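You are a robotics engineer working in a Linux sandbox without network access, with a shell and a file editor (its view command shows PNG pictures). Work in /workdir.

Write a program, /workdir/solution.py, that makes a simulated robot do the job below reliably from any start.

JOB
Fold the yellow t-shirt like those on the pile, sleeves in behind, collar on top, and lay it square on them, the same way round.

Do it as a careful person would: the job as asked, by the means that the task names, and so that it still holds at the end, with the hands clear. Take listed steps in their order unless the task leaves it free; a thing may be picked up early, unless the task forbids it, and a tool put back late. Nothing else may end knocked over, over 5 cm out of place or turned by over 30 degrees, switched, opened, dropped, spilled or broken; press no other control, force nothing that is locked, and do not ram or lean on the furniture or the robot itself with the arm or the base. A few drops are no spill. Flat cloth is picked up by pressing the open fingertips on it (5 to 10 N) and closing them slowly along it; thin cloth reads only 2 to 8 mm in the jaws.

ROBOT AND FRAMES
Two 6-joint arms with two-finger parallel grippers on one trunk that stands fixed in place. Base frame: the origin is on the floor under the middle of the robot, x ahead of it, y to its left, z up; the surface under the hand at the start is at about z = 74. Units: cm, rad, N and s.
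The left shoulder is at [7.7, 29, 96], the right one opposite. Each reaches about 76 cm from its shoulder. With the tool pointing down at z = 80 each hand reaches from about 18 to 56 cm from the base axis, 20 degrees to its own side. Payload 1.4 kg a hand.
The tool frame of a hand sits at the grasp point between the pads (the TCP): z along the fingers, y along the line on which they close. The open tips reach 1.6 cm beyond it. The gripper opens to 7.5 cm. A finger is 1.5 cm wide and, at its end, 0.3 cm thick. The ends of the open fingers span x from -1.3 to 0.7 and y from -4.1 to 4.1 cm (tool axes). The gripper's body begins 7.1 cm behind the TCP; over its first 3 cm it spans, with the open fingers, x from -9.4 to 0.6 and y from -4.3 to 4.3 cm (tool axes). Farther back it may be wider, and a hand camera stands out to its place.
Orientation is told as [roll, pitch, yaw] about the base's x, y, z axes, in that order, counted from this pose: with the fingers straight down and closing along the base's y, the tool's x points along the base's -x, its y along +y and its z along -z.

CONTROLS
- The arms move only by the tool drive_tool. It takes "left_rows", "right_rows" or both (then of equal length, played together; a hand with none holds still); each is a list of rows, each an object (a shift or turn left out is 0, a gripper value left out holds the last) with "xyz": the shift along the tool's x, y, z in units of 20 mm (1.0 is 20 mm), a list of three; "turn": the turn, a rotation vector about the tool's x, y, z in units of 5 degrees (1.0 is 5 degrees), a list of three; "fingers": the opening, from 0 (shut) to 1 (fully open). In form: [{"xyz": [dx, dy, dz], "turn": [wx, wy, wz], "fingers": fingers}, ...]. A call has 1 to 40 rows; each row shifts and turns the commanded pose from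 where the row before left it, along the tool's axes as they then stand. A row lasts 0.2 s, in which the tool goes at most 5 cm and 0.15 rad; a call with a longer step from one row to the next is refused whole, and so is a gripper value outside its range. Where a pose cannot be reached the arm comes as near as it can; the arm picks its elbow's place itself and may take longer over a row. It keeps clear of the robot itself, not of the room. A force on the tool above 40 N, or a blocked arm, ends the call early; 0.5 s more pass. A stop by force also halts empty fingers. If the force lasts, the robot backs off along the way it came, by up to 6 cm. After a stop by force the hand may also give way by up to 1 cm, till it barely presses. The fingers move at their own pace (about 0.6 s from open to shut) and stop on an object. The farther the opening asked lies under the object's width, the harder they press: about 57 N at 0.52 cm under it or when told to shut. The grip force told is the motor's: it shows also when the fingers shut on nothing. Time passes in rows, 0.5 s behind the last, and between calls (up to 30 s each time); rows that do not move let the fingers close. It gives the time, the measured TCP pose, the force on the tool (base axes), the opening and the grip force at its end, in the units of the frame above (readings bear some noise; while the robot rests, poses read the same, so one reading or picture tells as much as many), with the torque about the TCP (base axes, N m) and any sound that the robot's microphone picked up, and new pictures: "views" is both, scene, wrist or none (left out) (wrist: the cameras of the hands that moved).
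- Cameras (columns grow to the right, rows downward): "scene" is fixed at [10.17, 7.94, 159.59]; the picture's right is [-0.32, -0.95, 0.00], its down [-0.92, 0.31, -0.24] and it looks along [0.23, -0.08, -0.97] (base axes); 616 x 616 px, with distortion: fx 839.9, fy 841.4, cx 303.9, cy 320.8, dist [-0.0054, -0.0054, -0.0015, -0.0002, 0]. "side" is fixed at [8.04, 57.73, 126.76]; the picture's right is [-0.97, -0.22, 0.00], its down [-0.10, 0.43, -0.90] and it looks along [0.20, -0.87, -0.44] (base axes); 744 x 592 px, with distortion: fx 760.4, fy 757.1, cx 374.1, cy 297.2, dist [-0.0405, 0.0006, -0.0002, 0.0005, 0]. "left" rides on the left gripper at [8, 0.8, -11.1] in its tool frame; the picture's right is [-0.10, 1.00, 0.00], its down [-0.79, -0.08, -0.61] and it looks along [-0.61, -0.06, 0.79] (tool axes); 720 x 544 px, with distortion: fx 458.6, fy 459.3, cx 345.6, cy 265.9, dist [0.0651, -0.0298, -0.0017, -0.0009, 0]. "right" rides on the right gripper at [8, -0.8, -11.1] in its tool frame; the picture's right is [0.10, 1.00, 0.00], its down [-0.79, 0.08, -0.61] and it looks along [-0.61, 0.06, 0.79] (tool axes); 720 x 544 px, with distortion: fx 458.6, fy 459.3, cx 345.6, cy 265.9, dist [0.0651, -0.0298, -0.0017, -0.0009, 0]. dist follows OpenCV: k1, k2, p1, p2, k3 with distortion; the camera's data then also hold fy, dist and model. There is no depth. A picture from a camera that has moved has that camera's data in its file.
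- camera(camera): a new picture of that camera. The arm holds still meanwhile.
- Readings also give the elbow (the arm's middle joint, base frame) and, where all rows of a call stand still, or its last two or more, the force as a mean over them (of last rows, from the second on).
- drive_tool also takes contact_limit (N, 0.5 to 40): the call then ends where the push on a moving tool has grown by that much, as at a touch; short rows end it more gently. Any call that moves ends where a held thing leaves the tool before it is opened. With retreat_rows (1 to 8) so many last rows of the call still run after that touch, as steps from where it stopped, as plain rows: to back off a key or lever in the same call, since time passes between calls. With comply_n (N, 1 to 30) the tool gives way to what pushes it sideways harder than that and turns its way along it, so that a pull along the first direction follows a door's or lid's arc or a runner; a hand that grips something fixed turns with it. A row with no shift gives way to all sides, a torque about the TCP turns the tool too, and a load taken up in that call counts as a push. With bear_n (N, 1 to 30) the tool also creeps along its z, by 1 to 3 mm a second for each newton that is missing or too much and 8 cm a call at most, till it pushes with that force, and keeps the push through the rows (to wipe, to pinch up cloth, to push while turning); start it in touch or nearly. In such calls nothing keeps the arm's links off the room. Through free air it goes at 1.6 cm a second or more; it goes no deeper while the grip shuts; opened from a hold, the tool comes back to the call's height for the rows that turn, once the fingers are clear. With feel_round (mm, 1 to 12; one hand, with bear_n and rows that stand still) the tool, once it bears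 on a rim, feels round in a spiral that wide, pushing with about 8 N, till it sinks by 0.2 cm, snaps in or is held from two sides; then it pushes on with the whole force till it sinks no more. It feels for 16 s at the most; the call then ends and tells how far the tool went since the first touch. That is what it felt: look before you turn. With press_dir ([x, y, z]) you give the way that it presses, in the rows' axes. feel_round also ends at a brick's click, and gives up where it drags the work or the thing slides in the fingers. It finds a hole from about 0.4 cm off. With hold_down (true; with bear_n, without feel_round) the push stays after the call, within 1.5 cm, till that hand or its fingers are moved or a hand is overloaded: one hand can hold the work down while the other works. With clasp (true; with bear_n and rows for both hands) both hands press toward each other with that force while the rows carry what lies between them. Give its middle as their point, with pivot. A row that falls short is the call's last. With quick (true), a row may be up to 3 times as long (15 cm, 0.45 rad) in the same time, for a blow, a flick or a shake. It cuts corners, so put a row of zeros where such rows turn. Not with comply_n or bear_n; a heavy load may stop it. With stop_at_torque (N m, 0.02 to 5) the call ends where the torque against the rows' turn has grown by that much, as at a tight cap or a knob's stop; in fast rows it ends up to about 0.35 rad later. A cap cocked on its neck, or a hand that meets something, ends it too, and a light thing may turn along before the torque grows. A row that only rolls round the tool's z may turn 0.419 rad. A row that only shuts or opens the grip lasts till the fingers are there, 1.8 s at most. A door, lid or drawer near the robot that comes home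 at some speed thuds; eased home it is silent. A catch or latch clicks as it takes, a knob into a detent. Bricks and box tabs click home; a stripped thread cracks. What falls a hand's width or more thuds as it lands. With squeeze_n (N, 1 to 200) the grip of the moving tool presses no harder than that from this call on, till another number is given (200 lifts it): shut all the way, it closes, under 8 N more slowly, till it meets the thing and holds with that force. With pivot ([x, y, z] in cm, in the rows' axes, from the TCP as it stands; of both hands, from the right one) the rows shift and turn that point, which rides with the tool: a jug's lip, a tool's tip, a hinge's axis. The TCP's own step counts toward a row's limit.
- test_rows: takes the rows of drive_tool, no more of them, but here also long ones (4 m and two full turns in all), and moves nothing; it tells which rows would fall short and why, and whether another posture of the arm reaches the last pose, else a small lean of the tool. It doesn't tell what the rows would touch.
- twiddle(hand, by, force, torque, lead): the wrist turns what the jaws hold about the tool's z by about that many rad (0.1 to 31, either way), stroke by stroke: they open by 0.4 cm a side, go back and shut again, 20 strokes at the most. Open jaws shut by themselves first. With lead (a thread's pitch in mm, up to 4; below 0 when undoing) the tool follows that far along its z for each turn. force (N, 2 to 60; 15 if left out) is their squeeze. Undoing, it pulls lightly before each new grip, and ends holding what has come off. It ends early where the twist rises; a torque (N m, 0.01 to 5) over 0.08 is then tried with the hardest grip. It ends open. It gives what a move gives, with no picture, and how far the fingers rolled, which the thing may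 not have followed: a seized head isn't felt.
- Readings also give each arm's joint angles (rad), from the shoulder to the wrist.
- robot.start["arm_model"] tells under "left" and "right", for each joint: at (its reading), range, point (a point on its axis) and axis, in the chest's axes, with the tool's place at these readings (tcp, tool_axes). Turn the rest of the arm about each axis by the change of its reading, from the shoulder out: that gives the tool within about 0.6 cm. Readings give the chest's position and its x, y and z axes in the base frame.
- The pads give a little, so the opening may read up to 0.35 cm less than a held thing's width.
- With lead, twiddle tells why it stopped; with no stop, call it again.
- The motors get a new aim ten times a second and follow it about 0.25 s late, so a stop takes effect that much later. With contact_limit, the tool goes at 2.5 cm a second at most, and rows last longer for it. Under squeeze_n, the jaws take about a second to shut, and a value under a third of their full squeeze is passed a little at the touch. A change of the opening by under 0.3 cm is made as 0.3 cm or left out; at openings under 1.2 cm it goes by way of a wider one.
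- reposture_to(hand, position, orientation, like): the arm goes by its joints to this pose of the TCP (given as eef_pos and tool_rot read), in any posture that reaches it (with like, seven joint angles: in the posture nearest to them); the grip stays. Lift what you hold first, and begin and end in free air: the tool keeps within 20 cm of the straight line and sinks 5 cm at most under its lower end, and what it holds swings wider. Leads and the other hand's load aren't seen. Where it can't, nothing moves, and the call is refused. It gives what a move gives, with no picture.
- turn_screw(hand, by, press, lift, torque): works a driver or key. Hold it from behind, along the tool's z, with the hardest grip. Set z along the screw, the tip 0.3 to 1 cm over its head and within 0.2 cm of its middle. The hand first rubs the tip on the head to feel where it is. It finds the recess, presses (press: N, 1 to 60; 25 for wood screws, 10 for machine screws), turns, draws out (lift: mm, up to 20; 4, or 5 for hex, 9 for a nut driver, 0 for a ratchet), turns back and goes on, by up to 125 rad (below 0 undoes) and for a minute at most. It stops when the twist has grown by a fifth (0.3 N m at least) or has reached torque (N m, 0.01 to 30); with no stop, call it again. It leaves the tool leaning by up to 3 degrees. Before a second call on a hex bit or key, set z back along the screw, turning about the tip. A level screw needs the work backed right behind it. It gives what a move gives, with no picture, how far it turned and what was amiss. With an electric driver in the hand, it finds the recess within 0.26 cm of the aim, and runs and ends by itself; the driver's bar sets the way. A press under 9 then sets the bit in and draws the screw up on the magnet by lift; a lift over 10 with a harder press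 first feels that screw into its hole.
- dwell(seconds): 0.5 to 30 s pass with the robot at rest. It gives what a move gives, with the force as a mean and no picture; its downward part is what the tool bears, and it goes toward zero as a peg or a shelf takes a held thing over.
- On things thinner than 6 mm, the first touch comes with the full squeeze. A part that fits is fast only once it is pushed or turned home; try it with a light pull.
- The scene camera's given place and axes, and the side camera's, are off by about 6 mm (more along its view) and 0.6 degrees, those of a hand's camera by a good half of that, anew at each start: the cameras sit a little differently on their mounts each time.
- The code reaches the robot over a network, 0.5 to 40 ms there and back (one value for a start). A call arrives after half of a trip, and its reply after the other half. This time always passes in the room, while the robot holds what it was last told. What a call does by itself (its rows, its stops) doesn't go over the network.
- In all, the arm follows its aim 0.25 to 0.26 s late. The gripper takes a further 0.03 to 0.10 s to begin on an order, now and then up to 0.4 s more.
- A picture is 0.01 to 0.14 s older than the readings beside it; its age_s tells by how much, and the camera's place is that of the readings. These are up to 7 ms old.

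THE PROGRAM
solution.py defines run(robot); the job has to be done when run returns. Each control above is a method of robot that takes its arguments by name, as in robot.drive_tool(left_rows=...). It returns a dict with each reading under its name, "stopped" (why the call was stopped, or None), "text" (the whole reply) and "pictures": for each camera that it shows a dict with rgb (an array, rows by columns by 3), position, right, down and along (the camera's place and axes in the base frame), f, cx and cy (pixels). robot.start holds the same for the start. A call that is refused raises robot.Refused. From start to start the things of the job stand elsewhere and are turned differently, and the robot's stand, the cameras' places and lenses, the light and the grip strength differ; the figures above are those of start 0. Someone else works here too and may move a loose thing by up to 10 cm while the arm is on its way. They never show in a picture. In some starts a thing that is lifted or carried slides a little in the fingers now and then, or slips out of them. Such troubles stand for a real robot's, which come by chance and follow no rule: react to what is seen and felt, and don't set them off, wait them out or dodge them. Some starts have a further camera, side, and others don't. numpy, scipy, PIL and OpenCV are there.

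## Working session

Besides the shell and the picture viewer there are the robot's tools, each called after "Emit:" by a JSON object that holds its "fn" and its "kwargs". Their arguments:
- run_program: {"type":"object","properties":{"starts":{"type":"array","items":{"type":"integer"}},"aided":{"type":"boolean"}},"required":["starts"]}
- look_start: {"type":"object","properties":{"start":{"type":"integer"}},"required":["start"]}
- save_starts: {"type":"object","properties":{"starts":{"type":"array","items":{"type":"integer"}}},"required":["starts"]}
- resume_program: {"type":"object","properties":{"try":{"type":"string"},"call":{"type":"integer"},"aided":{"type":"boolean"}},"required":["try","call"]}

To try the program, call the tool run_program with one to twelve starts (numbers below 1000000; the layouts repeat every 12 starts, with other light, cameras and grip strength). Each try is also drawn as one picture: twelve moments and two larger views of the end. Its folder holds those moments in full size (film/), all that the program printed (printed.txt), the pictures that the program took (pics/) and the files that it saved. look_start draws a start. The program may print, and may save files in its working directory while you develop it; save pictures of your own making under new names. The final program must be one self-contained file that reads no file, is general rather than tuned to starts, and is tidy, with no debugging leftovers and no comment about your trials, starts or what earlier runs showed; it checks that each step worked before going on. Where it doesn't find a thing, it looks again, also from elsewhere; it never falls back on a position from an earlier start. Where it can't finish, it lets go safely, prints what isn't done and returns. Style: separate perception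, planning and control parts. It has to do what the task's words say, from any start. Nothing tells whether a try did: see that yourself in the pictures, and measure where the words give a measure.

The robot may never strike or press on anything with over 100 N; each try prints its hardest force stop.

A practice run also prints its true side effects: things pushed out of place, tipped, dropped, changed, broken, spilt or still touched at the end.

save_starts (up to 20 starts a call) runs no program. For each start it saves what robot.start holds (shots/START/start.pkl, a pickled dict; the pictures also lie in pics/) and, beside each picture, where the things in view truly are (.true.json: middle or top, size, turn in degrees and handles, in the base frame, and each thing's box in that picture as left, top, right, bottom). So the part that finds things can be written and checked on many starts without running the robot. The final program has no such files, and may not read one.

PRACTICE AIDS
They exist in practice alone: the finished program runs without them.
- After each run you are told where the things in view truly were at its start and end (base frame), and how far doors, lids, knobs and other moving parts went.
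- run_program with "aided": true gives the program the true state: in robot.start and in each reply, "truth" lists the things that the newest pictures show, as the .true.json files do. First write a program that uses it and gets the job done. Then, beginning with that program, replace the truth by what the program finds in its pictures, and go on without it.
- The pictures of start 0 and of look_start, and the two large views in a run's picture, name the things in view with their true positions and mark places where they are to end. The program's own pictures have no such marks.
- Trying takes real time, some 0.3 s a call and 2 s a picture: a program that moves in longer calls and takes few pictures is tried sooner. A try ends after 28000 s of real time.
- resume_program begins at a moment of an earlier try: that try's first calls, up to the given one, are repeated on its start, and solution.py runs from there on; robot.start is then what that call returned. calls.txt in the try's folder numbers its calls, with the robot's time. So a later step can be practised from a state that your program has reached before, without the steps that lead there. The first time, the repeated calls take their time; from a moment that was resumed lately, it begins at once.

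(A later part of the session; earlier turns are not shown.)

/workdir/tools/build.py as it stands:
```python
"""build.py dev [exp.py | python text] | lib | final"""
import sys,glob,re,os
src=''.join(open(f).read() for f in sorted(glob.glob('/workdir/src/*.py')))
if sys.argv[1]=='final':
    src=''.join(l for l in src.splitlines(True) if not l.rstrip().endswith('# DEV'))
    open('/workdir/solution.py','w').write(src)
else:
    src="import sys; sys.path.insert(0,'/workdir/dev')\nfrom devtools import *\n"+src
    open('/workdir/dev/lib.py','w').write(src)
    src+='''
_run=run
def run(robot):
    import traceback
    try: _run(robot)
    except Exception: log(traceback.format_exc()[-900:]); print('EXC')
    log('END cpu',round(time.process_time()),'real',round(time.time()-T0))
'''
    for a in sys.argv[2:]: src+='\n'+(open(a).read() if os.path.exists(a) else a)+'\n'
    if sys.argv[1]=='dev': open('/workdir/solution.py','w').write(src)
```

```bash
cd /workdir && cat src/h_job.py
```

```text
# ======================================================================================
# The job
# ======================================================================================

class Job:
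    """Each step looks at the shirt, checks the step before it, acts, and returns the step that comes next."""

    MAX_STEPS = 120

    def __init__(self, robot):
        self.start, self.refused = robot.start, robot.Refused
        self.start = start_of(robot)  # DEV
        models = {hand: ArmModel(self.start, hand) for hand in HANDS}
        self.room = Room()
        planner = MotionPlanner(models, self.room)
        self.arms = Arms(robot, planner, Calibration(models))
        self.eyes = Eyes(self.arms, self.room)
        self.hands = Hands(self.arms, self.eyes)
        self.grasps, self.sites, self.recogniser = Grasps(planner), Sites(planner), Recogniser()
        self.lays = []           # the names of the lays since the last trouble
        self.lane = None         # of the last lay
        self.flaps = 0           # so many side folds since the shirt lay flat
        self.expected = None     # how the shirt is to lie when it is flat
        self.hem = None          # where it lay as the shoulders were folded over it
        self.deeper = {}         # so much is added to each hand's bite of the packet, after it took too little
        self.refusals = Counter()

    def run(self):
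        step, misses = self.get_bearings, 0
        step = restore(self) or step  # DEV
        for _ in range(self.MAX_STEPS):
            if checkpoint(self, step): return True  # DEV
            try:
                step, misses = step(), 0
            except (Trouble, self.refused) as trouble:
                log("  TROUBLE", trouble)  # DEV
                misses = misses + 1 if isinstance(trouble, Missed) else 0
                if not 0 < misses < 3:
                    self.let_go()
                    step = self.spread if self.room.pile else self.get_bearings
            if step is None:
                return True
        return False

    def passes(self, check, *faults):
        """Faults are 1 at their limits. Each refusal makes that check a little milder, so the job comes to an end."""
        passed = max(faults) < 1 + 0.1 * self.refusals[check]
        self.refusals[check] += not passed
        return passed

    def let_go(self):
        """After trouble: cloth that still hangs from a hand is laid on the table."""
        self.lays = []
        hanging = [hand for hand in self.hands.held if self.arms.opening(hand) > Hands.EMPTY
                   and self.arms.tip(hand)[2] > TABLE_Z + 10]
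        with suppress(Trouble, self.refused):
            self.hands.release([hand for hand in HANDS if hand not in hanging[:1]])
            if hanging:
                self.eyes.park([OTHER[hanging[0]]])
                self.lay_by_one_tip(self.arms.tip(hanging[0])[:2])
        with suppress(Trouble, self.refused):
            self.hands.release()

    def get_bearings(self):
        views = [View(name, picture) for name, picture in self.start["pictures"].items()]
        for view in views:
            self.room.add(view)
        self.room.update()
        views = self.eyes.calibrate(self.eyes.survey(2.0).centre) + self.eyes.scan_table()
        self.find_pile(find_patch(views, RED, 5.0, self.room.heights < TABLE_Z + Room.WALL))
        return self.spread

    def find_pile(self, near):
        if near is None:
            raise Trouble("the pile is not in sight")
        self.room.pile = pile_in(self.eyes.survey_stack(RED, near))
        self.room.update()
        log("  PILE", show(self.room.pile))  # DEV

    # Spreading the shirt out, face down with its collar toward the robot

    def spread(self):
        top = self.eyes.survey(0.6 if self.lane else 2.0)
        two_handed = list(takewhile(lambda name: name != BY_ONE_TIP.name, reversed(self.lays)))
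        if len(two_handed) < 7:
            options = {hang.detour + 0.7 * grasp.cost + 2.5 * two_handed[:2].count(hang.name)
                       + (0.2 * self.sites.lane(hang.lay(), HANDS, hang.width)[1] if hang.detour else 0): (hang, grasp)
                       for hang, grasp in self.grasps.hangs(top, *self.recogniser.recognise(top))}
            if options:
                return self.hang(top, *options[min(options)])
        if two_handed and two_handed.count(BY_APEX.name) < 2:
            grasp = self.grasps.apex(top, self.lane.axis)
            log("  APEX", round(grasp.gap, 1), round(grasp.cost, 1))  # DEV
            if grasp.cost < AWKWARD and grasp.gap > 14:
                self.lay_by_both_hands(top, grasp, BY_APEX, grasp.gap + 3)
                return self.spread
        if self.lays[-2:] == [BY_ONE_TIP.name] * 2:
            grasp = self.grasps.ends(top, self.lane.axis)
            log("  ENDS", round(grasp.gap, 1), round(grasp.cost, 1))  # DEV
            if grasp.cost < AWKWARD and grasp.gap > 28:
                self.lay_by_both_hands(top, grasp, BY_BOTH_ENDS, 45)
                return self.spread
        hand_costs = {hand: self.sites.lane(BY_ONE_TIP, [hand], 0)[1] for hand in HANDS}
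        grasp = self.grasps.tip(top, self.lane.origin if self.lays and not two_handed else top.centre,
                                {hand: cost - min(hand_costs.values()) for hand, cost in hand_costs.items()})
        self.hands.take(top, grasp)
        self.lay_by_one_tip(grasp.frame.origin)
        return self.spread

    def lay_by_one_tip(self, place):
        """The point that hung lowest comes to lie at the lane's far end; it is mostly a corner."""
        self.lane, self.hands.gap = self.sites.lane(BY_ONE_TIP, self.hands.held, 0)[0], 0.0
        log("  LAY tip", show(self.lane))  # DEV
        self.hands.lay(BY_ONE_TIP, Frame(place, 0.0), self.lane)
        self.lays.append(BY_ONE_TIP.name)

    def lay_by_both_hands(self, top, grasp, lay, width):
        lane, cost = self.sites.lane(lay, HANDS, width)
        log("  LAY", lay.name, show(lane), round(cost, 1))  # DEV
        self.hands.take(top, grasp)
        self.hands.lay(lay, grasp.frame, lane)
        self.lane = lane
        self.lays.append(lay.name)

    def hang(self, top, hang, grasp):
        self.lay_by_both_hands(top, grasp, hang.lay(), hang.width)
        if hang.detour:
            return self.spread
        self.expected = Layout(self.lane.to_table(hang.laid(np.zeros(2))), self.lane.turn + np.pi, np.zeros((0, 2)))
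        return self.check_flat

    def check_flat(self):
        top = self.eyes.survey()
        body = self.expected.fitted(top, sleeves=False).fitted(top, sleeves=False)
        cloth = body.to_local(top.points)
        sleeves = [np.sum(side * cloth[:, 1] > Shirt.HEM[1] + 1) * top.grid.step ** 2 for side in (1, -1)]
        log("  FLAT", show(body), np.round(sleeves), top.print_at)  # DEV
        if min(sleeves) < 10 or top.print_at is not None or not self.passes("flat", body.misfit / 0.5):
            return self.spread
        self.expected, self.flaps = body, 0
        return self.fold_sides(top)

    # Folding

    def fold_sides(self, top=None):
        top, body = top or self.eyes.survey(), self.expected
        flaps = Flap.due(top, body)
        if not flaps:
            return self.fold_in_half(top)
        if self.flaps >= 6:
            raise Trouble("the sides do not stay folded in")
        for flap in flaps:
            log("  FLAP", flap.spot.point)  # DEV
            grasp = self.grasps.either_hand(flap.spot.pinch(top, body.to_table))
            (hand, pinch), = grasp.pinches.items()
            self.hands.take(top, grasp)
            self.hands.turn_over(flap.path(body, pinch), pinch.place)
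            self.flaps += 1
        return self.fold_sides

    def fold_in_half(self, top):
        """Takes the shoulders over to the hem: the sleeves end inside, and the collar on top, away from the robot."""
        strip = Packet.around(top, self.expected.turn)
        log("  STRIP", show(strip))  # DEV
        if not self.passes("strip", *np.abs(strip.size - (37.5, 17.8)) / 2.5, (1 - strip.filled) / 0.16):
            raise Trouble("the sides are not folded in neatly")
        corner = replace(STRIP_SHOULDER, point=strip.size / 2 - (1.8, 1.6))
        grasp = self.grasps.either_way([spot.pinch(top, strip.to_table, height=0.6, scoop=0.08) for spot in corner.pair()])
        lane = Frame(grasp.frame.origin, strip.turn + np.pi)
        held = strip.to_local(lane.origin)
        self.hands.take(top, grasp, lane)
        self.hands.gap += 0.3
        self.hands.fold_along(lane, SHOULDER_LIFT)
        guess = Hem(strip.to_table((HEM_DRAW - strip.size[0] / 2, 0)), lane.turn, strip.size[1])
        self.hem = guess.seen_in(self.arms.view("scene"))
        log("  HALVE", show(lane), "held", held, "hem", guess.to_local(self.hem.origin), round(self.hem.width, 1))  # DEV
        self.hands.fold_along(Frame(self.hem.to_table((0, -held[1])), lane.turn), halving_path(held[0] - strip.size[0] / 2 + 0.7))
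        self.hands.release(away_from=lane.to_table((-50, 0)))
        self.deeper = dict.fromkeys(HANDS, 0.0)
        return self.lay_on_pile

    # Laying the folded shirt on the pile

    def lay_on_pile(self):
        """Takes the packet by its sides, and lays it on the pile from its fold on."""
        self.find_pile(self.room.pile.origin)
        top = self.eyes.survey(1.5)
        packet, pile = Packet.around(top, self.hem.turn), self.room.pile
        log("  PACKET", show(packet), top.print_at is not None and packet.to_local(top.print_at))  # DEV
        if top.print_at is None or not self.passes("packet", *np.abs(packet.size - pile.size - 0.8) / 3.0, (1 - packet.filled) / 0.18):
            raise Trouble("the shirt is not folded neatly")
        grasp = self.grasps.packet_sides(top, packet, self.hem, self.deeper, pile.turn)
        self.hands.take(top, grasp)
        missed = self.hands.left_behind(grasp.frame)
        tlog(self.arms)  # DEV
        if missed:
            self.deeper.update({hand: self.deeper[hand] + 1.2 for hand in missed})
            self.hands.bear([(grasp.frame, 0, 1.5, 0.0)], 2.0)
            self.hands.release(away_from=grasp.frame.origin, sweep=2.0)
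            raise Missed("a pinch left the lower half of the packet behind")
        held = packet.to_local(grasp.frame.origin)
        drop, level = held[0] + packet.size[0] / 2 + 0.5, pile.height + 1.0
        lane = Frame(pile.to_table(held - [drop - 0.5, 0]), pile.turn)
        raising = raising_path(level + drop + 3)
        ahead, height, pitch = raising[-1]
        raised = Frame(grasp.frame.to_table((ahead, 0)), grasp.frame.turn)
        self.hands.bear([(grasp.frame, *point) for point in raising]
                        + [(raised.toward(lane, part), 0, height, pitch) for part in (0.33, 0.67, 1)], 2.5)
        self.hands.bear([(lane, *point) for point in lowering_path(drop, level)], 2.0)
        self.hands.release(away_from=lane.to_table((drop, 0)), sweep=2.0)
        return self.inspect

    def inspect(self):
        """Ends the job where the shirt lies neatly on the pile; else it is taken off again."""
        pile = self.room.pile
        top = self.eyes.survey_stack(YELLOW, pile.origin)
        packet = Packet.around(top, pile.turn)
        edges = np.abs(np.abs(pile.to_local(packet.corners())) - pile.size / 2)
        log("  FINAL", show(packet), pile.to_local(packet.origin), np.degrees(wrap(packet.turn - pile.turn)).round(1), "edges", edges.max().round(1), top.print_at is not None and packet.to_local(top.print_at))  # DEV
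        if CFG.get('again'): return self.take_off_pile(top)  # DEV
        if top.print_at is None or not self.passes("final", edges.max() / 2.5, (1 - packet.filled) / 0.15, packet.stray / 1.5):
            return self.take_off_pile(top)
        self.eyes.park()
        return None

    def take_off_pile(self, top):
        pile = self.room.pile
        place = top.points[length(top.points - (top.centre + pile.origin) / 2).argmin()]
        grasp = self.grasps.either_hand(Pinch(place, left_of(pile.axis), 4.5, pile.height + 3.0, 0.0, floor=pile.height))
        self.hands.take(top, grasp)
        self.hands.carry([(grasp.frame, 0, pile.height + 28)], 2.5)
        self.lays = []
        self.lay_by_one_tip(place)
        return self.spread


def run(robot):
    if not Job(robot).run():
        print("The shirt is not folded and laid on the pile.")
```

```bash
cd /workdir && python3 tools/build.py dev "CFG['max_t']=900" && wc -l solution.py && cat src/e_tasks.py
```

```text
2089 solution.py


# ======================================================================================
# Planning: where to take the shirt
# ======================================================================================

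FLAP_LINE = 8.3      # the shirt's sides are folded in this far from its middle
NARROWEST_GAP = 9.6  # between two hands that pinch side by side
AWKWARD = 5.0        # pinches that cost more are not tried


def tip_pinch(top, toward):
    """A pinch of the cloth's farthest point that way."""
    tip = top.outline[(top.outline @ toward).argmax()]
    outward = unit(tip - top.points[length(top.points - tip) < 3.5].mean(0))
    return Pinch(tip - 3.2 * outward, outward, 4.2, 1.0, strictness=3.0)


def edge_at(top, point, outward):
    """Where a line through point leaves the cloth."""
    line = point + np.arange(-5, 5, 0.1)[:, None] * outward
    inside = top.grid.sample(top.depth, line) > 0
    return line[np.flatnonzero(inside)[-1]] if inside.any() else point


def corner_near(top, point, outward):
    """The point of the outline near that one which stands out farthest."""
    away = length(top.outline - point)
    near = away < max(5.0, away.min() + 1)
    return top.outline[near][(top.outline[near] @ outward - 0.15 * away[near]).argmax()]


@dataclass
class Spot:
    """A place to pinch on an edge or at a corner, in the frame of the shirt; the pinch takes in so deep a bite."""
    point: tuple
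    outward: tuple
    find: callable = edge_at
    bite: float = 2.2
    strictness: float = 3.0

    def on(self, side):
        return replace(self, point=np.multiply(self.point, (1, side)), outward=unit(self.outward) * (1, side))

    def pair(self):
        return self.on(1), self.on(-1)

    @property
    def held(self):
        return self.point - self.bite * self.outward

    def pinch(self, top, place, **options):
        """The pinch on the cloth as it is seen; place tells where points of the shirt lie on the table."""
        outward = unit(place(self.point - 0.5 * self.outward) - place(self.point - 1.5 * self.outward))
        edge = self.find(top, place(self.point), outward)
        return Pinch(edge - self.bite * outward, outward, self.bite + 1.3, strictness=self.strictness, **options)


SHOULDER = Spot((14.6, 12.5), (0.87, 0.49), strictness=2.0)
HEM_CORNER = Spot(Shirt.HEM, (-1, 1), corner_near)
CUFF_CORNER = Spot(Shirt.CUFF, (0.16, 1), corner_near)
SLEEVE = Spot((6.0, 21.0), (0, 1), corner_near, 2.2, 6.0)
SIDE_AT_HEM = Spot((-13.0, 14.1), (0, 1), edge_at, 2.0, 6.0)
STRIP_SHOULDER = Spot((16.9, 7.2), (0.9, 0.44), edge_at, 3.0, 6.0)
PACKET_SIDE = Spot((-7.0, 9.0), (0, 1), edge_at, 3.1, 6.0)


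@dataclass
class Grasp:
    """Pinches (hand: Pinch) that are made together."""
    pinches: dict
    cost: float = 0.0

    @property
    def gap(self):
        return length(self.pinches["left"].place - self.pinches["right"].place) if len(self.pinches) > 1 else 0.0

    @property
    def frame(self):
        """From between the hands, headed so that the left one is on the left."""
        places = [self.pinches[hand].place for hand in HANDS if hand in self.pinches]
        return Frame(np.mean(places, 0), wrap(heading(places[0] - places[-1]) - np.pi / 2))


def cheapest(options):
    return min(options, key=lambda option: option.cost, default=Grasp({}, np.inf))


@dataclass
class Hang:
    """A way to hang the shirt by two spots, the left hand's first. The spots are told with the shirt face up."""
    name: str
    spots: tuple
    detour: float        # the more lays have to follow it, the greater
    slack: float = 0.0   # so much cloth is left bunched at the hands, to keep the far end within reach
    drag: float = 1.0    # so far the cloth is drawn over the table, which smooths it

    @property
    def width(self):
        return length(self.spots[0].held - self.spots[1].held)

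    def laid(self, points):
        """Where points of the shirt come to lie along the lane."""
        left, right = (spot.held for spot in self.spots)
        frame = Frame((left + right) / 2, heading(left - right) - np.pi / 2)
        return frame.to_local(points) * (np.sign(frame.to_local((0, 0))[0]), 1) - (self.slack, 0)

    def lay(self):
        cover = np.maximum(self.laid(Shirt.EDGE[::4]), (-2 if self.slack else -np.inf, -np.inf))
        depth = cover[:, 0].max()
        following = [(0, [SHOULDER]), (4, [HEM_CORNER])] if self.detour else [(0, [SLEEVE, SIDE_AT_HEM, STRIP_SHOULDER, PACKET_SIDE])]
        sequels = [(cost, [[(*self.laid(spot.point - 0.5 * spot.outward), heading(self.laid(spot.point) - self.laid(spot.held)))
                            for spot in each.pair()] for each in spots]) for cost, spots in following]
        path = np.array([(depth + self.drag, depth + 5), (depth + self.drag + 4, depth + 3), (3, 4), (0, 0)]) + (0, self.slack)
        path[-1] = 0, 1.2 + self.slack / 4
        return Lay(self.name, tuple(path), cover, sequels, self.width + 7)


# Hung by the shoulders with its front toward the robot, the shirt is laid face down, ready for folding.
# The other hangs bring the shoulders to where they can be taken that way round.
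SHOULDER_HANG = Hang("shoulders", SHOULDER.pair(), 0.0, drag=3.5)
OTHER_HANGS = [Hang("hem", HEM_CORNER.pair(), 2.0, 7.0)] + [
    Hang("side", (spot.on(side), CUFF_CORNER.on(side))[::order], detour)
    for spot, detour in ((HEM_CORNER, 3.5), (SIDE_AT_HEM, 4.5)) for side in (1, -1) for order in (1, -1)]


class Grasps:
    """Chooses pinches and the hands that make them."""

    def __init__(self, planner):
        self.planner = planner

    def rated(self, pinches, end_turn=None):
        """With end_turn, the pair of hands will turn to that heading while they hold."""
        grasp = Grasp(pinches)
        if end_turn is not None:
            twist = wrap(end_turn - grasp.frame.turn)
            grasp.pinches = {hand: replace(pinch, twist=twist) for hand, pinch in pinches.items()}
        grasp.cost = self.planner.pinch_axes(grasp.pinches)[1]
        return grasp

    def either_hand(self, pinch):
        return cheapest([self.rated({hand: pinch}) for hand in HANDS])

    def either_way(self, pinches, end_turn=None):
        return cheapest([self.rated(dict(zip(HANDS, pinches[::order])), end_turn) for order in (1, -1)])

    def tip(self, top, away_from, hand_costs):
        """One hand at a point of the bundle that lies far from that place."""
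        pinches = [tip_pinch(top, toward) for toward in direction(np.radians(np.arange(0, 360, 30)))]
        pinches.sort(key=lambda pinch: -length(pinch.place - away_from))
        options = []
        for pinch in pinches:
            shortfall = length(pinches[0].place - away_from) - length(pinch.place - away_from)
            for hand in HANDS:
                options.append(self.rated({hand: pinch}))
                options[-1].cost += hand_costs[hand] + 0.5 * shortfall
            if cheapest(options).cost < 2.0 + min(hand_costs.values()):
                break
        return cheapest(options)

    def ends(self, top, axis):
        return self.either_way([tip_pinch(top, -axis), tip_pinch(top, axis)], 0.0)

    def packet_sides(self, top, packet, hem, deeper, end_turn):
        """Both sides of the packet, a little behind the collar. Where the upper half overhangs, the bite is the deeper."""
        spots = dict(zip(HANDS, replace(PACKET_SIDE, point=packet.size / 2 - (5.5, 0)).pair()))
        edges = {hand: edge_at(top, packet.to_table(spot.point), SIDE[hand] * left_of(packet.axis)) for hand, spot in spots.items()}
        overhang = np.array([SIDE[hand] * hem.to_local(edges[hand])[1] - hem.width / 2 for hand in HANDS])
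        extra = 1.2 * np.clip(overhang, 0, 2) + [deeper[hand] for hand in HANDS]
        room = length(edges["left"] - edges["right"]) - 2 * PACKET_SIDE.bite - NARROWEST_GAP
        extra = np.minimum(extra * min(1.0, room / (extra.sum() + 1e-6)), 2.6)
        log("  overhang", overhang, "extra", extra)  # DEV
        return self.rated({hand: replace(spots[hand], bite=PACKET_SIDE.bite + more).pinch(top, packet.to_table, height=1.0, scoop=0.25)
                           for hand, more in zip(HANDS, extra)}, end_turn)

    def apex(self, top, axis):
        """The corner that hung lowest between two hands, and the nearer end of the edge that they held."""
        apex = tip_pinch(top, axis)
        options = [self.either_way([apex, tip_pinch(top, side * left_of(axis) - 0.4 * axis)], 0.0) for side in (1, -1)]
        return min(options, key=lambda grasp: grasp.cost + 0.4 * abs(grasp.gap - 24))

    def hangs(self, top, layout, yoke):
        """Each way to hang the shirt by spots that lie open, with its grasp."""
        for hang, known in [(SHOULDER_HANG, yoke)] + [(hang, layout) for hang in OTHER_HANGS]:
            spots = [spot.on(known.face) for spot in hang.spots] if known else []
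            if spots and all(known.exposed(spot.point) for spot in spots):
                grasp = self.rated({hand: spot.pinch(top, known.place) for hand, spot in zip(HANDS, spots)}, 0.0)
                log("  option", hang.name, round(grasp.cost, 1), round(np.degrees(grasp.frame.turn)), round(grasp.gap / hang.width, 2))  # DEV
                if grasp.cost < AWKWARD and abs(grasp.frame.turn) < 2.1 and 0.72 < grasp.gap / hang.width < 1.25:
                    yield hang, grasp


# ======================================================================================
# Planning: where to lay the shirt
# ======================================================================================

@dataclass
class Lay:
    """A way to lay hanging cloth down along a lane, drawing it toward the lane's origin."""
    name: str
    path: tuple          # of the hands: so far ahead, so high
    cover: np.ndarray    # points round where the cloth comes to lie
    sequels: list        # what may follow: a cost, and pairs of pinches (so far ahead, so far left, closing along that heading)
    widest: float = 0.0  # so far the hands may draw apart
    turns: tuple = tuple(range(-60, 61, 10))


def rectangle(near, far, half_width):
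    return resample(np.array([(near, half_width), (far, half_width), (far, -half_width), (near, -half_width)]), 28)


BY_ONE_TIP = Lay("tip", ((44, 46), (3, 4), (0, 1.5)), rectangle(-3, 42, 10),
                 [(0, [((-1, 0, 0), (39, 0, 0))]), (0, [((39, 0, 0), (-1, 0, 0))])], turns=tuple(range(-90, 91, 10)))
BY_BOTH_ENDS = Lay("ends", ((30, 36), (34, 29), (3, 4), (0, 1.2)), rectangle(-3, 28, 26),
                   [(0, [((24, 12, 0.6), (24, -12, -0.6))])], 50.0)
BY_APEX = Lay("apex", ((38, 43), (42, 40), (3, 4), (0, 1.2)), rectangle(-3, 38, 20),
              [(0, [((31, 12, 0.6), (31, -12, -0.6))])], 50.0)


class Sites:
    """Finds places where the shirt lies on bare table and the hands reach what they take next."""

    RADII = np.arange(12.0, 92.0, 2.0)
    CLOSINGS = np.radians(np.arange(0, 180, 15))
    HEIGHTS = np.arange(1.0, 54.0, 4.0)

    def __init__(self, planner):
        self.planner, self.room = planner, planner.room
        arm = planner.arms["left"]
        places = arm.base[:2] + self.RADII[:, None] * [1, 0]

        def least(tips, axes, cost, reserve=2.5):
            return (cost + 5 * planner.strain("left", *arm.solve(tips[..., None, :], axes), reserve)).min(-1)

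        self.pinch_costs = np.array([least(above(places, 0.5), *planner.pinch_postures("left", Pinch(places[0], outward, 0)))
                                     for outward in direction(self.CLOSINGS)])
        leans = np.radians(np.arange(-30, 95, 5))
        axes = tool_axes(0 * leans, leans[:, None] * [1, 0])
        self.carry_costs = np.array([least(above(places, height), axes, 0.15 * leans ** 2, 1.5) for height in self.HEIGHTS])

    def reach_cost(self, hand, places, height=0.5, closing=None):
        """The cost of having a hand there, or of a pinch there that closes along that heading."""
        arm = self.planner.arms[hand]
        if closing is None:
            table, row = self.carry_costs, np.full(places.shape[:-1], np.abs(self.HEIGHTS - height).argmin())
        else:
            table, row = self.pinch_costs, np.round((closing - arm.bearing(places)) / self.CLOSINGS[1]) % len(self.CLOSINGS)
        column = np.interp(arm.distance(places), self.RADII, np.arange(len(self.RADII)))
        return (ndimage.map_coordinates(table, [row, column], order=1) + 2 * np.maximum(NEAREST + 1 - places[..., 0], 0)
                + 0.7 * np.maximum(26 - self.planner.arms[OTHER[hand]].distance(places), 0))

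    def crowding_cost(self, places):
        """Grows as one hand comes near the line along which the other arm reaches out."""
        aside = np.inf
        for hand in HANDS:
            ray, line = direction(self.planner.arms[hand].bearing(places[hand])), places[OTHER[hand]] - places[hand]
            across, beyond = -SIDE[hand] * (line * left_of(ray)).sum(-1), (line * ray).sum(-1)
            aside = np.minimum(aside, across + np.maximum(beyond, 0) / 2)
        return np.interp(aside, (-20, 2, 8, 18, 24), (20, 6, 1.8, 0.4, 0))

    def pair_cost(self, lanes, pair):
        """The cost of the left and the right hand's pinches in each lane."""
        places = {hand: lanes.to_table([pinch])[:, 0] for hand, pinch in zip(HANDS, pair)}
        return self.crowding_cost(places) + sum(self.reach_cost(hand, places[hand], closing=lanes.turn[:, 0] + pinch[2])
                                                for hand, pinch in zip(HANDS, pair))

    def cover_cost(self, lanes, cover):
        points = lanes.to_table(np.vstack([cover, (cover[::4] + cover.mean(0)) / 2]))
        return (0.07 * np.maximum(2.0 - self.room.clearance(points), 0) ** 2
                + 0.5 * np.maximum(3.0 - self.room.off_pile(above(points, 0)), 0) ** 2).sum(-1)

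    def lane(self, lay, hands, gap):
        """The best lane for that lay, and its cost."""
        origins = Grid((24, -30), (52, 50), 1.5).points().reshape(-1, 1, 2)
        lanes = Frame(np.tile(origins, (len(lay.turns), 1, 1)), np.repeat(np.radians(lay.turns), len(origins))[:, None])
        cost = (self.cover_cost(lanes, lay.cover) + 0.3 * lanes.turn[:, 0] ** 2
                + np.min([extra + sum(self.pair_cost(lanes, pair) for pair in pairs) for extra, pairs in lay.sequels], 0))
        for ahead, height in lay.path[:-2] + lay.path[-1:]:
            places = {hand: lanes.to_table([(ahead, SIDE[hand] * gap / 2)])[:, 0] for hand in hands}
            cost += sum(self.reach_cost(hand, places[hand], height) for hand in hands)
            if len(hands) > 1:
                cost += 0.5 * self.crowding_cost(places)
        best = cost.argmin()
        return Frame(lanes.origin[best, 0], lanes.turn[best, 0]), cost[best]


# ======================================================================================
# Planning: the folds
# ======================================================================================

@dataclass
class Flap:
    """A part of the shirt's side that one hand folds in, drifting so far toward the collar to spare the cloth a pull."""
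    spot: Spot
    line: float      # the fold passes the pinch so far from the shirt's middle
    drift: float

    @classmethod
    def due(cls, top, body):
        """The flaps that are to be folded next: first those at the hem, then the sleeves."""
        cloth, hems, sleeves = body.to_local(top.points), [], []
        for side in (1, -1):
            beyond = cloth[side * cloth[:, 1] > FLAP_LINE + 3.2]
            hem, sleeve = beyond[beyond[:, 0] < -12], beyond[beyond[:, 0] > -2]
            if len(hem) * top.grid.step ** 2 > 5:
                hems.append(cls(SIDE_AT_HEM.on(side), FLAP_LINE + 1.2, 1.7))
            if len(sleeve) * top.grid.step ** 2 > 10:
                sleeves.append(cls(replace(SLEEVE.on(side), point=sleeve[(side * sleeve[:, 1]).argmax()]), FLAP_LINE - 1.0, 1.0))
        return hems or sleeves

    def path(self, body, pinch):
        """A low arch over the line of the fold."""
        start = body.to_local(pinch.place)
        across = max(2 * (abs(start[1]) - self.line) - 1.0, 3.0)
        peak = 2.6 + 0.3 * across
        way = start + np.outer((0.17, 0.5, 0.87, 1), (self.drift, -np.sign(start[1]) * across))
        return above(body.to_table(way), (0.55 * peak, peak, 0.65 * peak + 0.3, 2.0))


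# Paths of two hands along a lane: so far ahead, so high, and a third figure for the hands' attitude.

HEM_DRAW = 6.7       # about so far the hem follows as the shoulders are lifted
SHOULDER_LIFT = (0, 4, 0.0), (-1, 9, 0.1), (-2.5, 13, 0.2)


def halving_path(end):
    """Takes the lifted shoulders over, to end so far ahead; the third figure is how far they have turned over."""
    return (end - 19, 14, 0.4), (end - 12, 14.5, 0.5), (end - 6, 11.5, 0.7), (end - 2, 6.5, 0.9), (end, 2.8, 1.0)


def raising_path(height):
    """Peels a packet off the table; the third figure pitches the fingers along with it."""
    return (0, 6, 0.2), (-2, 11, 0.5), (-5, height, 0.8)


def lowering_path(drop, base):
    """Sets a packet's fold, which hangs so far under the hands, on its base and lays the packet forward."""
    arc = [(drop * math.cos(angle), base + 0.5 + (drop - 1) * math.sin(angle), pitch) for angle, pitch in ((1.2, 0.7), (0.85, 0.5))]
    return [(0, base + drop - 0.5, 0.8), *arc, (0.88 * drop, base + 7, 0.3), (drop, base + 2.5, 0.0)]
```

```bash
cd /workdir && cat src/f_control.py src/g_skills.py
```

```text
# ======================================================================================
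# Control: the arms
# ======================================================================================

class Arms:
    """Drives the two arms by fingertip poses and keeps track of what they were last told."""

    MAX_ROWS = 40

    def __init__(self, robot, planner, calibration):
        self.robot, self.planner, self.calibration = robot, planner, calibration
        self.reading = dict(robot.start)
        self.sent = {hand: self.read_pose(hand) for hand in HANDS}      # in the robot's own figures
        self.told = {}                                                  # the same, corrected
        self.recalibrate()

    def recalibrate(self, hands=HANDS):
        self.told.update({hand: self.calibration.true_pose(hand, *self.sent[hand]) for hand in hands})

    def read_pose(self, hand):
        """Fingertip position and tool axes as read."""
        axes = Rotation.from_euler("xyz", self.reading[hand + "_tool_rot"]).as_matrix() @ FINGERS_DOWN
        return np.array(self.reading[hand + "_eef_pos"]) + fingertip(axes), axes

    def pose(self, hand):
        return self.calibration.true_pose(hand, *self.read_pose(hand))

    def tip(self, hand):
        return self.pose(hand)[0]

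    def opening(self, hand):
        return self.reading[hand + "_gripper_width"]

    def force(self, hand):
        return np.array(self.reading[hand + "_wrist_force"])

    def rows(self, hand, track):
        """Rows that follow a track, and the pose that they end in as the robot counts."""
        tip, axes = self.sent[hand]
        rows = []
        for *pose, fingers in track:
            next_tip, next_axes = self.calibration.read_pose(hand, *pose)
            shift = axes.T @ ((next_tip - fingertip(next_axes)) - (tip - fingertip(axes)))
            rows.append({"xyz": (shift / 2).round(4).tolist(),
                         "turn": (rotation_vector(axes.T @ next_axes) / math.radians(5)).round(4).tolist()})
            if fingers is not None:
                rows[-1]["fingers"] = float(fingers)
            tip, axes = next_tip, next_axes
        return rows, (tip, axes)

    def play(self, tracks, **options):
        """Plays tracks (hand: a tip, axes and fingers for each row). Returns whether a touch ended them."""
        count = len(next(iter(tracks.values())))
        for first in range(0, count, self.MAX_ROWS):
            rows = {hand: self.rows(hand, track[first:first + self.MAX_ROWS]) for hand, track in tracks.items()}
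            reply = self.robot.drive_tool(**{hand + "_rows": rows[hand][0] for hand in rows}, **options)
            self.reading.update(reply)
            stopped = reply["stopped"] or next((text for key, text in reply.items() if "out of reach" in key), "")
            touched = "contact_limit" in options and "as much as was asked" in stopped
            for hand, (_, end) in rows.items():
                if touched:
                    (tip, axes), way = self.sent[hand], unit(end[0] - self.sent[hand][0])
                    self.sent[hand] = tip + way * (way @ (self.read_pose(hand)[0] - tip)), axes
                else:
                    self.sent[hand] = self.read_pose(hand) if stopped else self.without_drift(hand, *end)
                    if "bear_n" in options:
                        self.sent[hand][0][2] = self.read_pose(hand)[0][2]
            self.recalibrate(rows)
            trace(self, reply, rows)  # DEV
            if touched:
                return True
            if stopped:
                raise Trouble("a move ended early: " + str(stopped))
        return False

    def without_drift(self, hand, sent_tip, sent_axes):
        """In free air the tool rests near its command; what lies beyond that is an error in our books."""
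        if length(self.force(hand)) > 6.0:
            return sent_tip, sent_axes
        tip, axes = self.read_pose(hand)
        shift, turn = tip - sent_tip, rotation_vector(axes @ sent_axes.T)
        return (sent_tip + unit(shift) * max(0.0, length(shift) - 0.7),
                rotation(unit(turn) * max(0.0, length(turn) - 0.035)) @ sent_axes)

    def in_reach(self, tracks):
        count = len(next(iter(tracks.values())))
        picks = np.unique(np.linspace(count - 1, 0, self.MAX_ROWS).round().astype(int))
        rows = {hand + "_rows": self.rows(hand, [track[i] for i in picks])[0] for hand, track in tracks.items()}
        verdict = self.robot.test_rows(**rows)["text"]
        if "fall short" in verdict: log("  TEST", verdict[:200])  # DEV
        return "fall short" not in verdict

    def move(self, goals, speed=4.0, **options):
        """Moves through goals (hand: Goal or list of them) at so many cm a row; widens the margins where need be."""
        goals = {hand: list(way) if isinstance(way, (list, tuple)) else [way] for hand, way in goals.items()}
        for caution in (0.0, 1.2, 2.5):
            self.planner.caution = caution
            tracks, violation = self.planner.plan(self.told, goals, speed)
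            self.planner.caution = 0.0
            if violation > 0.15: log("  violation", round(violation, 2))  # DEV
            if violation < 1.6 + caution and self.in_reach(tracks):
                return self.play(tracks, **options)
        raise NoWay("no safe way for the arms")

    def shift(self, shifts, speed=2.0, fingers=None, **options):
        """Moves hands straight by shifts (hand: vector) without turning them."""
        count = max(1, math.ceil(max(length(np.asarray(shift, float)) for shift in shifts.values()) / speed))
        return self.play({hand: [(self.told[hand][0] + np.asarray(shift) * i / count, self.told[hand][1],
                                  fingers and fingers[hand])
                                 for i in range(1, count + 1)] for hand, shift in shifts.items()}, **options)

    def settle(self, hands):
        self.shift({hand: np.zeros(3) for hand in hands})

    def view(self, camera):
        reply = self.robot.camera(camera=camera)
        self.reading["truth"] = reply.get("truth", [])  # DEV
        return self.calibration.apply(View(camera, reply["pictures"][camera],
                                           self.read_pose(camera) if camera in HANDS else None))


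# ======================================================================================
# Control: looking
# ======================================================================================

class Eyes:
    """Moves the cameras to where they can see, and hands their views to perception."""

    AREA = Grid((8, -62), (92, 76), 0.15)
    STEEP = (0.0, -0.3, 0.0)
    FILL_POSTURES = (STEEP, (1.2, -0.1, 0.25), (-1.2, -0.1, -0.25), STEEP)
    STACK_POSTURES = FILL_POSTURES[:3] + ((0.6, 0.35, 0.0), (-0.6, 0.35, 0.0))
    SCAN = (((36, -36), (-0.5, -0.2, 0)), ((58, -12), (0, 0, 0)), ((36, 38), (0.5, -0.2, 0)), ((58, 24), (0, 0, 0)))
    CALIBRATION_POSTURES = ((-1.4, 0.0, 0.3, 42), (-0.7, 0.5, -0.3, 28), (0.0, -0.2, 0.0, 42),
                            (0.7, 0.5, 0.3, 28), (1.4, 0.0, -0.3, 42))

    def __init__(self, arms, room):
        self.arms, self.room, self.planner = arms, room, arms.planner

    def rise(self, hand):
        tip = self.arms.told[hand][0]
        return Goal(np.r_[tip[:2], max(tip[2], TABLE_Z + TRAVEL)], fingers=1.0)

    def park(self, hands=HANDS):
        """Takes hands aside, out of the scene camera's and each other's way."""
        goals = {hand: Goal(np.array([28.0, 44 * SIDE[hand], TABLE_Z + 26]), yaw=-0.6 * SIDE[hand]) for hand in hands}
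        goals = {hand: [self.rise(hand), goal] for hand, goal in goals.items()
                 if length(goal.tip - self.arms.told[hand][0]) > 2}
        if goals:
            self.arms.move(goals)

    def look(self, hand, target, distance=40.0, posture=STEEP):
        self.park([OTHER[hand]])
        goal = self.planner.viewpoint(hand, target, distance, posture, self.arms.told[OTHER[hand]])
        self.arms.move({hand: [self.rise(hand), goal]})
        self.arms.settle([hand])
        return self.arms.view(hand)

    def nearer_hand(self, point):
        return min(HANDS, key=lambda hand: self.planner.arms[hand].distance(point))

    def look_around(self, targets):
        """Views of targets (place, height, distance, posture) that can be had; they add to the map of the room."""
        views = []
        for place, height, distance, posture in targets:
            try:
                views.append(self.look(self.nearer_hand(place), above(place, height), distance, posture))
            except Trouble:
                log("  skipped a view")  # DEV
                continue
            self.room.add(views[-1])
        self.room.update()
        return views

    def scan_table(self):
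        return self.look_around((place, 0, 48, posture) for place, posture in self.SCAN)

    def survey(self, height=0.6):
        """The whole shirt from above."""
        self.park()
        top = TopView(self.AREA, height).add(self.arms.view("scene"))
        if self.AREA.area(top.shirt_mask()) < 20:
            for view in self.scan_table():
                top.add(view)
        for posture in self.FILL_POSTURES:
            spots = top.blind_spots()
            if not spots:
                break
            view = self.look(self.nearer_hand(spots[0]), above(spots[0], 0), posture=posture)
            shift, agreement = top.offset(view, spots[0], 14, 3.0)
            log("  fill", spots[0], shift, round(agreement, 2))  # DEV
            if agreement > 0.2:
                view.position = view.position + np.r_[shift, 0]
            top.add(view)
        top.finish()
        dump(self.arms, top)  # DEV
        return top

    def survey_stack(self, colour, near):
        """The top shirt of the pile from above."""
        views = []
        for posture in self.STACK_POSTURES:
            if len(views) < 3:
                views += self.look_around([(near, 5, 48, posture)])
        if len(views) < 2:
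            raise Trouble("there is no view of the pile")
        top = top_of_stack(views, colour, near)
        for posture in self.FILL_POSTURES[:2]:
            for view in self.look_around((spot, top.height, 42, posture) for spot in top.blind_spots()[:1]):
                top.add(view).finish()
        dump(self.arms, top)  # DEV
        return top

    def sees_cloth(self, hand, place):
        """Whether the hand's camera shows more of the shirt than of the table at that place."""
        classes = self.arms.view(hand).from_above(Grid.around(place, 0.6, 0.15), 0.4)[0]
        log("  peek", hand, np.sum(classes == YELLOW), np.sum(classes == TABLE))  # DEV
        return np.sum(classes == YELLOW) > np.sum(classes == TABLE)

    def calibrate(self, centre):
        """Views the shirt from many sides, to learn the cameras' and the joints' errors and the table's extent."""
        self.park()
        views = [self.arms.view("scene")]
        for hand in HANDS:
            for *posture, distance in self.CALIBRATION_POSTURES:
                try:
                    views.append(self.look(hand, above(centre, 2), distance, posture))
                except Trouble:
                    log("  skipped a view")  # DEV
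                    continue
        used = self.arms.calibration.fit(views, centre)
        log("  used", "".join(name[0] for name in used), {k: np.r_[np.degrees(e[:6]), e[6:9]] if len(e) > 6 else np.r_[np.degrees(e[:3]), e[3:]] for k, e in self.arms.calibration.errors.items()})  # DEV
        self.arms.recalibrate()
        self.room.seen[:] = False
        for view in views:
            self.room.add(view)
        self.room.update()
        return views


# ======================================================================================
# Control: handling cloth
# ======================================================================================

@dataclass
class Hold:
    """How a hand stood as it took hold, against the grasp's frame."""
    ahead: float
    yaw: float
    lean: np.ndarray


class Hands:
    """Takes, carries and lays cloth."""

    HOVER = 4.5
    EMPTY = 0.06         # jaws that read less hold nothing
    FIRM = 0.14          # a hold that reads less would slip

    def __init__(self, arms, eyes):
        self.arms, self.eyes, self.planner = arms, eyes, arms.planner
        self.held = {}       # a Hold for each hand that holds cloth
        self.gap = 0.0       # between the hands

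    def aim(self, top, pinches):
        """Brings the hands over their pinches; returns the pinches as close views correct them."""
        axes, cost = self.planner.pinch_axes(pinches)
        log("  pinch", {h: (p.place, np.degrees(wrap(yaw_and_lean(axes[h])[0] - heading(p.outward) + np.pi / 2) % np.pi + np.pi / 2).round() % 180 - 90, np.degrees(yaw_and_lean(axes[h])[1]).round()) for h, p in pinches.items()}, round(cost, 2))  # DEV
        mark([p.place for p in pinches.values()])  # DEV
        self.eyes.park([hand for hand in HANDS if hand not in pinches])
        self.arms.move({hand: [self.eyes.rise(hand), Goal(above(pinch.middle, pinch.floor + TRAVEL), fingers=pinch.opening / JAW),
                               Goal(above(pinch.middle, pinch.height + self.HOVER), axes[hand])]
                        for hand, pinch in pinches.items()})
        self.arms.settle(pinches)
        corrected = {}
        for hand, pinch in pinches.items():
            view = self.arms.view(hand)
            shift, agreement = top.offset(view, pinch.place, 8, 2.5)
            steepness = unit(view.position - above(pinch.place, 0))[2]
            log("  close", hand, shift, round(agreement, 2))  # DEV
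            corrected[hand] = replace(pinch, place=pinch.place - shift * steepness ** 3 * np.clip(4 * agreement - 0.8, 0, 1))
        return corrected

    def pinch(self, hand, pinch):
        """From just above the cloth: presses the open fingertips on it and closes them along it."""
        closing = unit(self.arms.told[hand][1][:2, 1])
        sweep = -closing * np.sign(closing @ pinch.outward) * pinch.opening / 2
        self.arms.shift({hand: above(pinch.place - sweep, pinch.height + 2.2) - self.arms.tip(hand)}, speed=0.8,
                        fingers={hand: pinch.opening / JAW})
        tip, axes = self.arms.told[hand]
        wait = [(tip, axes, None)] * math.ceil(4 + (tip[2] - TABLE_Z - pinch.floor) / 0.32)
        sinking = math.sin(pinch.scoop) * pinch.opening / 2 + 0.1       # keeps the outer finger down as it closes
        shut = [(tip + np.r_[sweep, -sinking] * part, axes, pinch.opening / JAW * (1 - part)) for part in np.linspace(0.2, 1, 5)]
        self.arms.play({hand: wait + shut}, bear_n=6.0, press_dir=(axes.T @ -UP).tolist())

    def take(self, top, grasp, frame=None):
        """Makes the grasp's pinches; one that takes too little is made again, deeper.

        From then on the hands move with the frame, which is the grasp's own if none is given."""
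        frame = frame or grasp.frame
        if grasp.cost > 3 * AWKWARD:
            raise Trouble("no hold on the shirt is within reach")
        for hand, pinch in self.aim(top, grasp.pinches).items():
            yaw, lean = yaw_and_lean(self.arms.told[hand][1])
            self.held[hand] = Hold(frame.to_local(grasp.pinches[hand].place)[0], yaw - frame.turn,
                                   frame.to_local(frame.origin + lean))
            for attempt in range(3):
                deeper = replace(pinch, place=pinch.place - 0.7 * attempt * pinch.outward, opening=pinch.opening + 0.9 * attempt)
                self.pinch(hand, deeper)
                if self.arms.opening(hand) >= self.FIRM:
                    break
                log("  weak", hand, self.arms.opening(hand))  # DEV
                self.open([hand])
                self.arms.shift({hand: 2.5 * UP})
            else:
                self.release()
                raise Missed("a pinch took no hold")
        self.gap = np.ptp([frame.to_local(pinch.place)[1] for pinch in grasp.pinches.values()])
        log("  HELD", [self.arms.opening(hand) for hand in self.held], round(self.gap, 1))  # DEV

    def move(self, goals, speed):
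        self.arms.move(goals, speed)
        if min(self.arms.opening(hand) for hand in self.held) < self.EMPTY:
            raise Trouble("the shirt slipped out of the fingers")

    def goal(self, hand, lane, ahead, height):
        """Two hands go side by side across the lane, and turn with it."""
        return Goal(above(lane.to_table((ahead, SIDE[hand] * self.gap / 2)), height),
                    yaw=self.held[hand].yaw + lane.turn if len(self.held) > 1 else None)

    def carry(self, stations, speed):
        """Takes hanging cloth through stations (lane, so far ahead, so high)."""
        self.move({hand: [self.goal(hand, *station) for station in stations] for hand in self.held}, speed)

    def fold_along(self, lane, path):
        """As the held edge turns over, each hand's yaw goes over into its mirror image, so the corners stay flat."""
        def goal(hand, ahead, height, turned):
            plain = self.goal(hand, lane, ahead + self.held[hand].ahead * (1 - 2 * turned), height)
            return replace(plain, yaw=plain.yaw - turned * wrap(2 * self.held[hand].yaw + np.pi),
                           lean=-0.15 * lane.axis if turned > 0.6 else None)
        self.move({hand: [goal(hand, *point) for point in path] for hand in HANDS}, 2.5)

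    def bear(self, stations, speed):
        """Takes a packet through stations (lane, so far ahead, so high, pitch); the hands keep their lean besides."""
        def goal(hand, lane, ahead, height, pitch):
            return replace(self.goal(hand, lane, ahead, height),
                           lean=lane.to_table(self.held[hand].lean + (pitch, 0)) - lane.origin)
        self.move({hand: [goal(hand, *station) for station in stations] for hand in HANDS}, speed)

    def left_behind(self, lane):
        """Lifts the sides of a packet a little. Returns the hands under which a layer stays on the table."""
        places, missed = {hand: self.arms.tip(hand)[:2] for hand in HANDS}, []
        for hand in HANDS:
            inward = -SIDE[hand] * left_of(lane.axis)
            self.bear([(Frame(lane.origin + 2 * inward, lane.turn), 0, 5, 0.0)], 2.0)
            if self.eyes.sees_cloth(hand, places[hand] + 2.9 * lane.axis + 0.3 * inward):
                missed.append(hand)
        return missed

    def stretch(self, widest):
        """Draws the hands apart till the cloth holds them back, then gives a little."""
        while True:
            line = self.arms.told["left"][0] - self.arms.told["right"][0]
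            shifts = {hand: 0.6 * SIDE[hand] * unit(line) for hand in HANDS}
            if length(line) > widest or length(line) - length(self.arms.tip("left") - self.arms.tip("right")) > 0.9 \
                    or any(self.planner.violation(hand, tip + shifts[hand], axes, 0.3) > 0.3
                           for hand, (tip, axes) in self.arms.told.items()):
                break
            self.arms.shift(shifts)
        log("  GAP", round(self.gap, 1), round(length(line), 1))  # DEV
        self.gap = length(line) - 1.2

    def lay(self, lay, start, lane):
        """Lifts the held cloth from the frame start, pulls it taut, lays it along the lane and lets go."""
        ahead, height = lay.path[0]
        far_end = Frame(lane.to_table((ahead, 0)), lane.turn)
        lifted = min(self.arms.told[hand][0][2] for hand in self.held) - TABLE_Z
        self.carry([(start.toward(far_end, part), 0, max(rise * height, lifted * (1 - part ** 2)))
                    for part, rise in ((0, 0.15), (0.25, 0.55), (0.6, 0.9), (1, 1))], 3.5)
        if len(self.held) > 1:
            self.stretch(lay.widest)
        self.carry([(lane, *point) for point in lay.path[1:]], 3.0)
        self.release(away_from=lane.to_table(lay.cover.mean(0)))

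    def turn_over(self, path, start):
        """Takes one hand along a path, with the fingers pointing back to where they took hold, and lets go."""
        (hand,) = self.held
        yaw = yaw_and_lean(self.arms.told[hand][1])[0]
        self.move({hand: [Goal(tip, yaw=yaw, lean=0.6 * unit(start - path[-1, :2])) for tip in path]}, 2.0)
        self.release(away_from=start)

    def open(self, hands):
        self.arms.shift({hand: np.zeros(3) for hand in hands},
                        fingers={hand: max(2.5, self.arms.opening(hand)) / JAW for hand in hands})

    def release(self, hands=HANDS, away_from=None, sweep=3.5):
        """Lets go. The open fingers then sweep so far away from that place, which smooths the pinched edge."""
        hands = [hand for hand in hands if self.held.pop(hand, None) is not None]
        if not hands:
            return
        self.open(hands)
        goals = {}
        for hand in hands:
            tip, axes = self.arms.told[hand]
            end = tip + 0.4 * UP
            if away_from is not None:
                end[:2] += sweep * unit(tip[:2] - away_from)
                end[0] = max(end[0], min(tip[0], NEAREST))
            yaw, lean = yaw_and_lean(axes)
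            goals[hand] = [Goal(end, yaw=yaw, lean=lean), Goal(end + 6 * UP, yaw=yaw)]
        try:
            self.arms.move(goals, 1.5)
        except NoWay:
            self.arms.shift({hand: 6 * UP for hand in hands})
```

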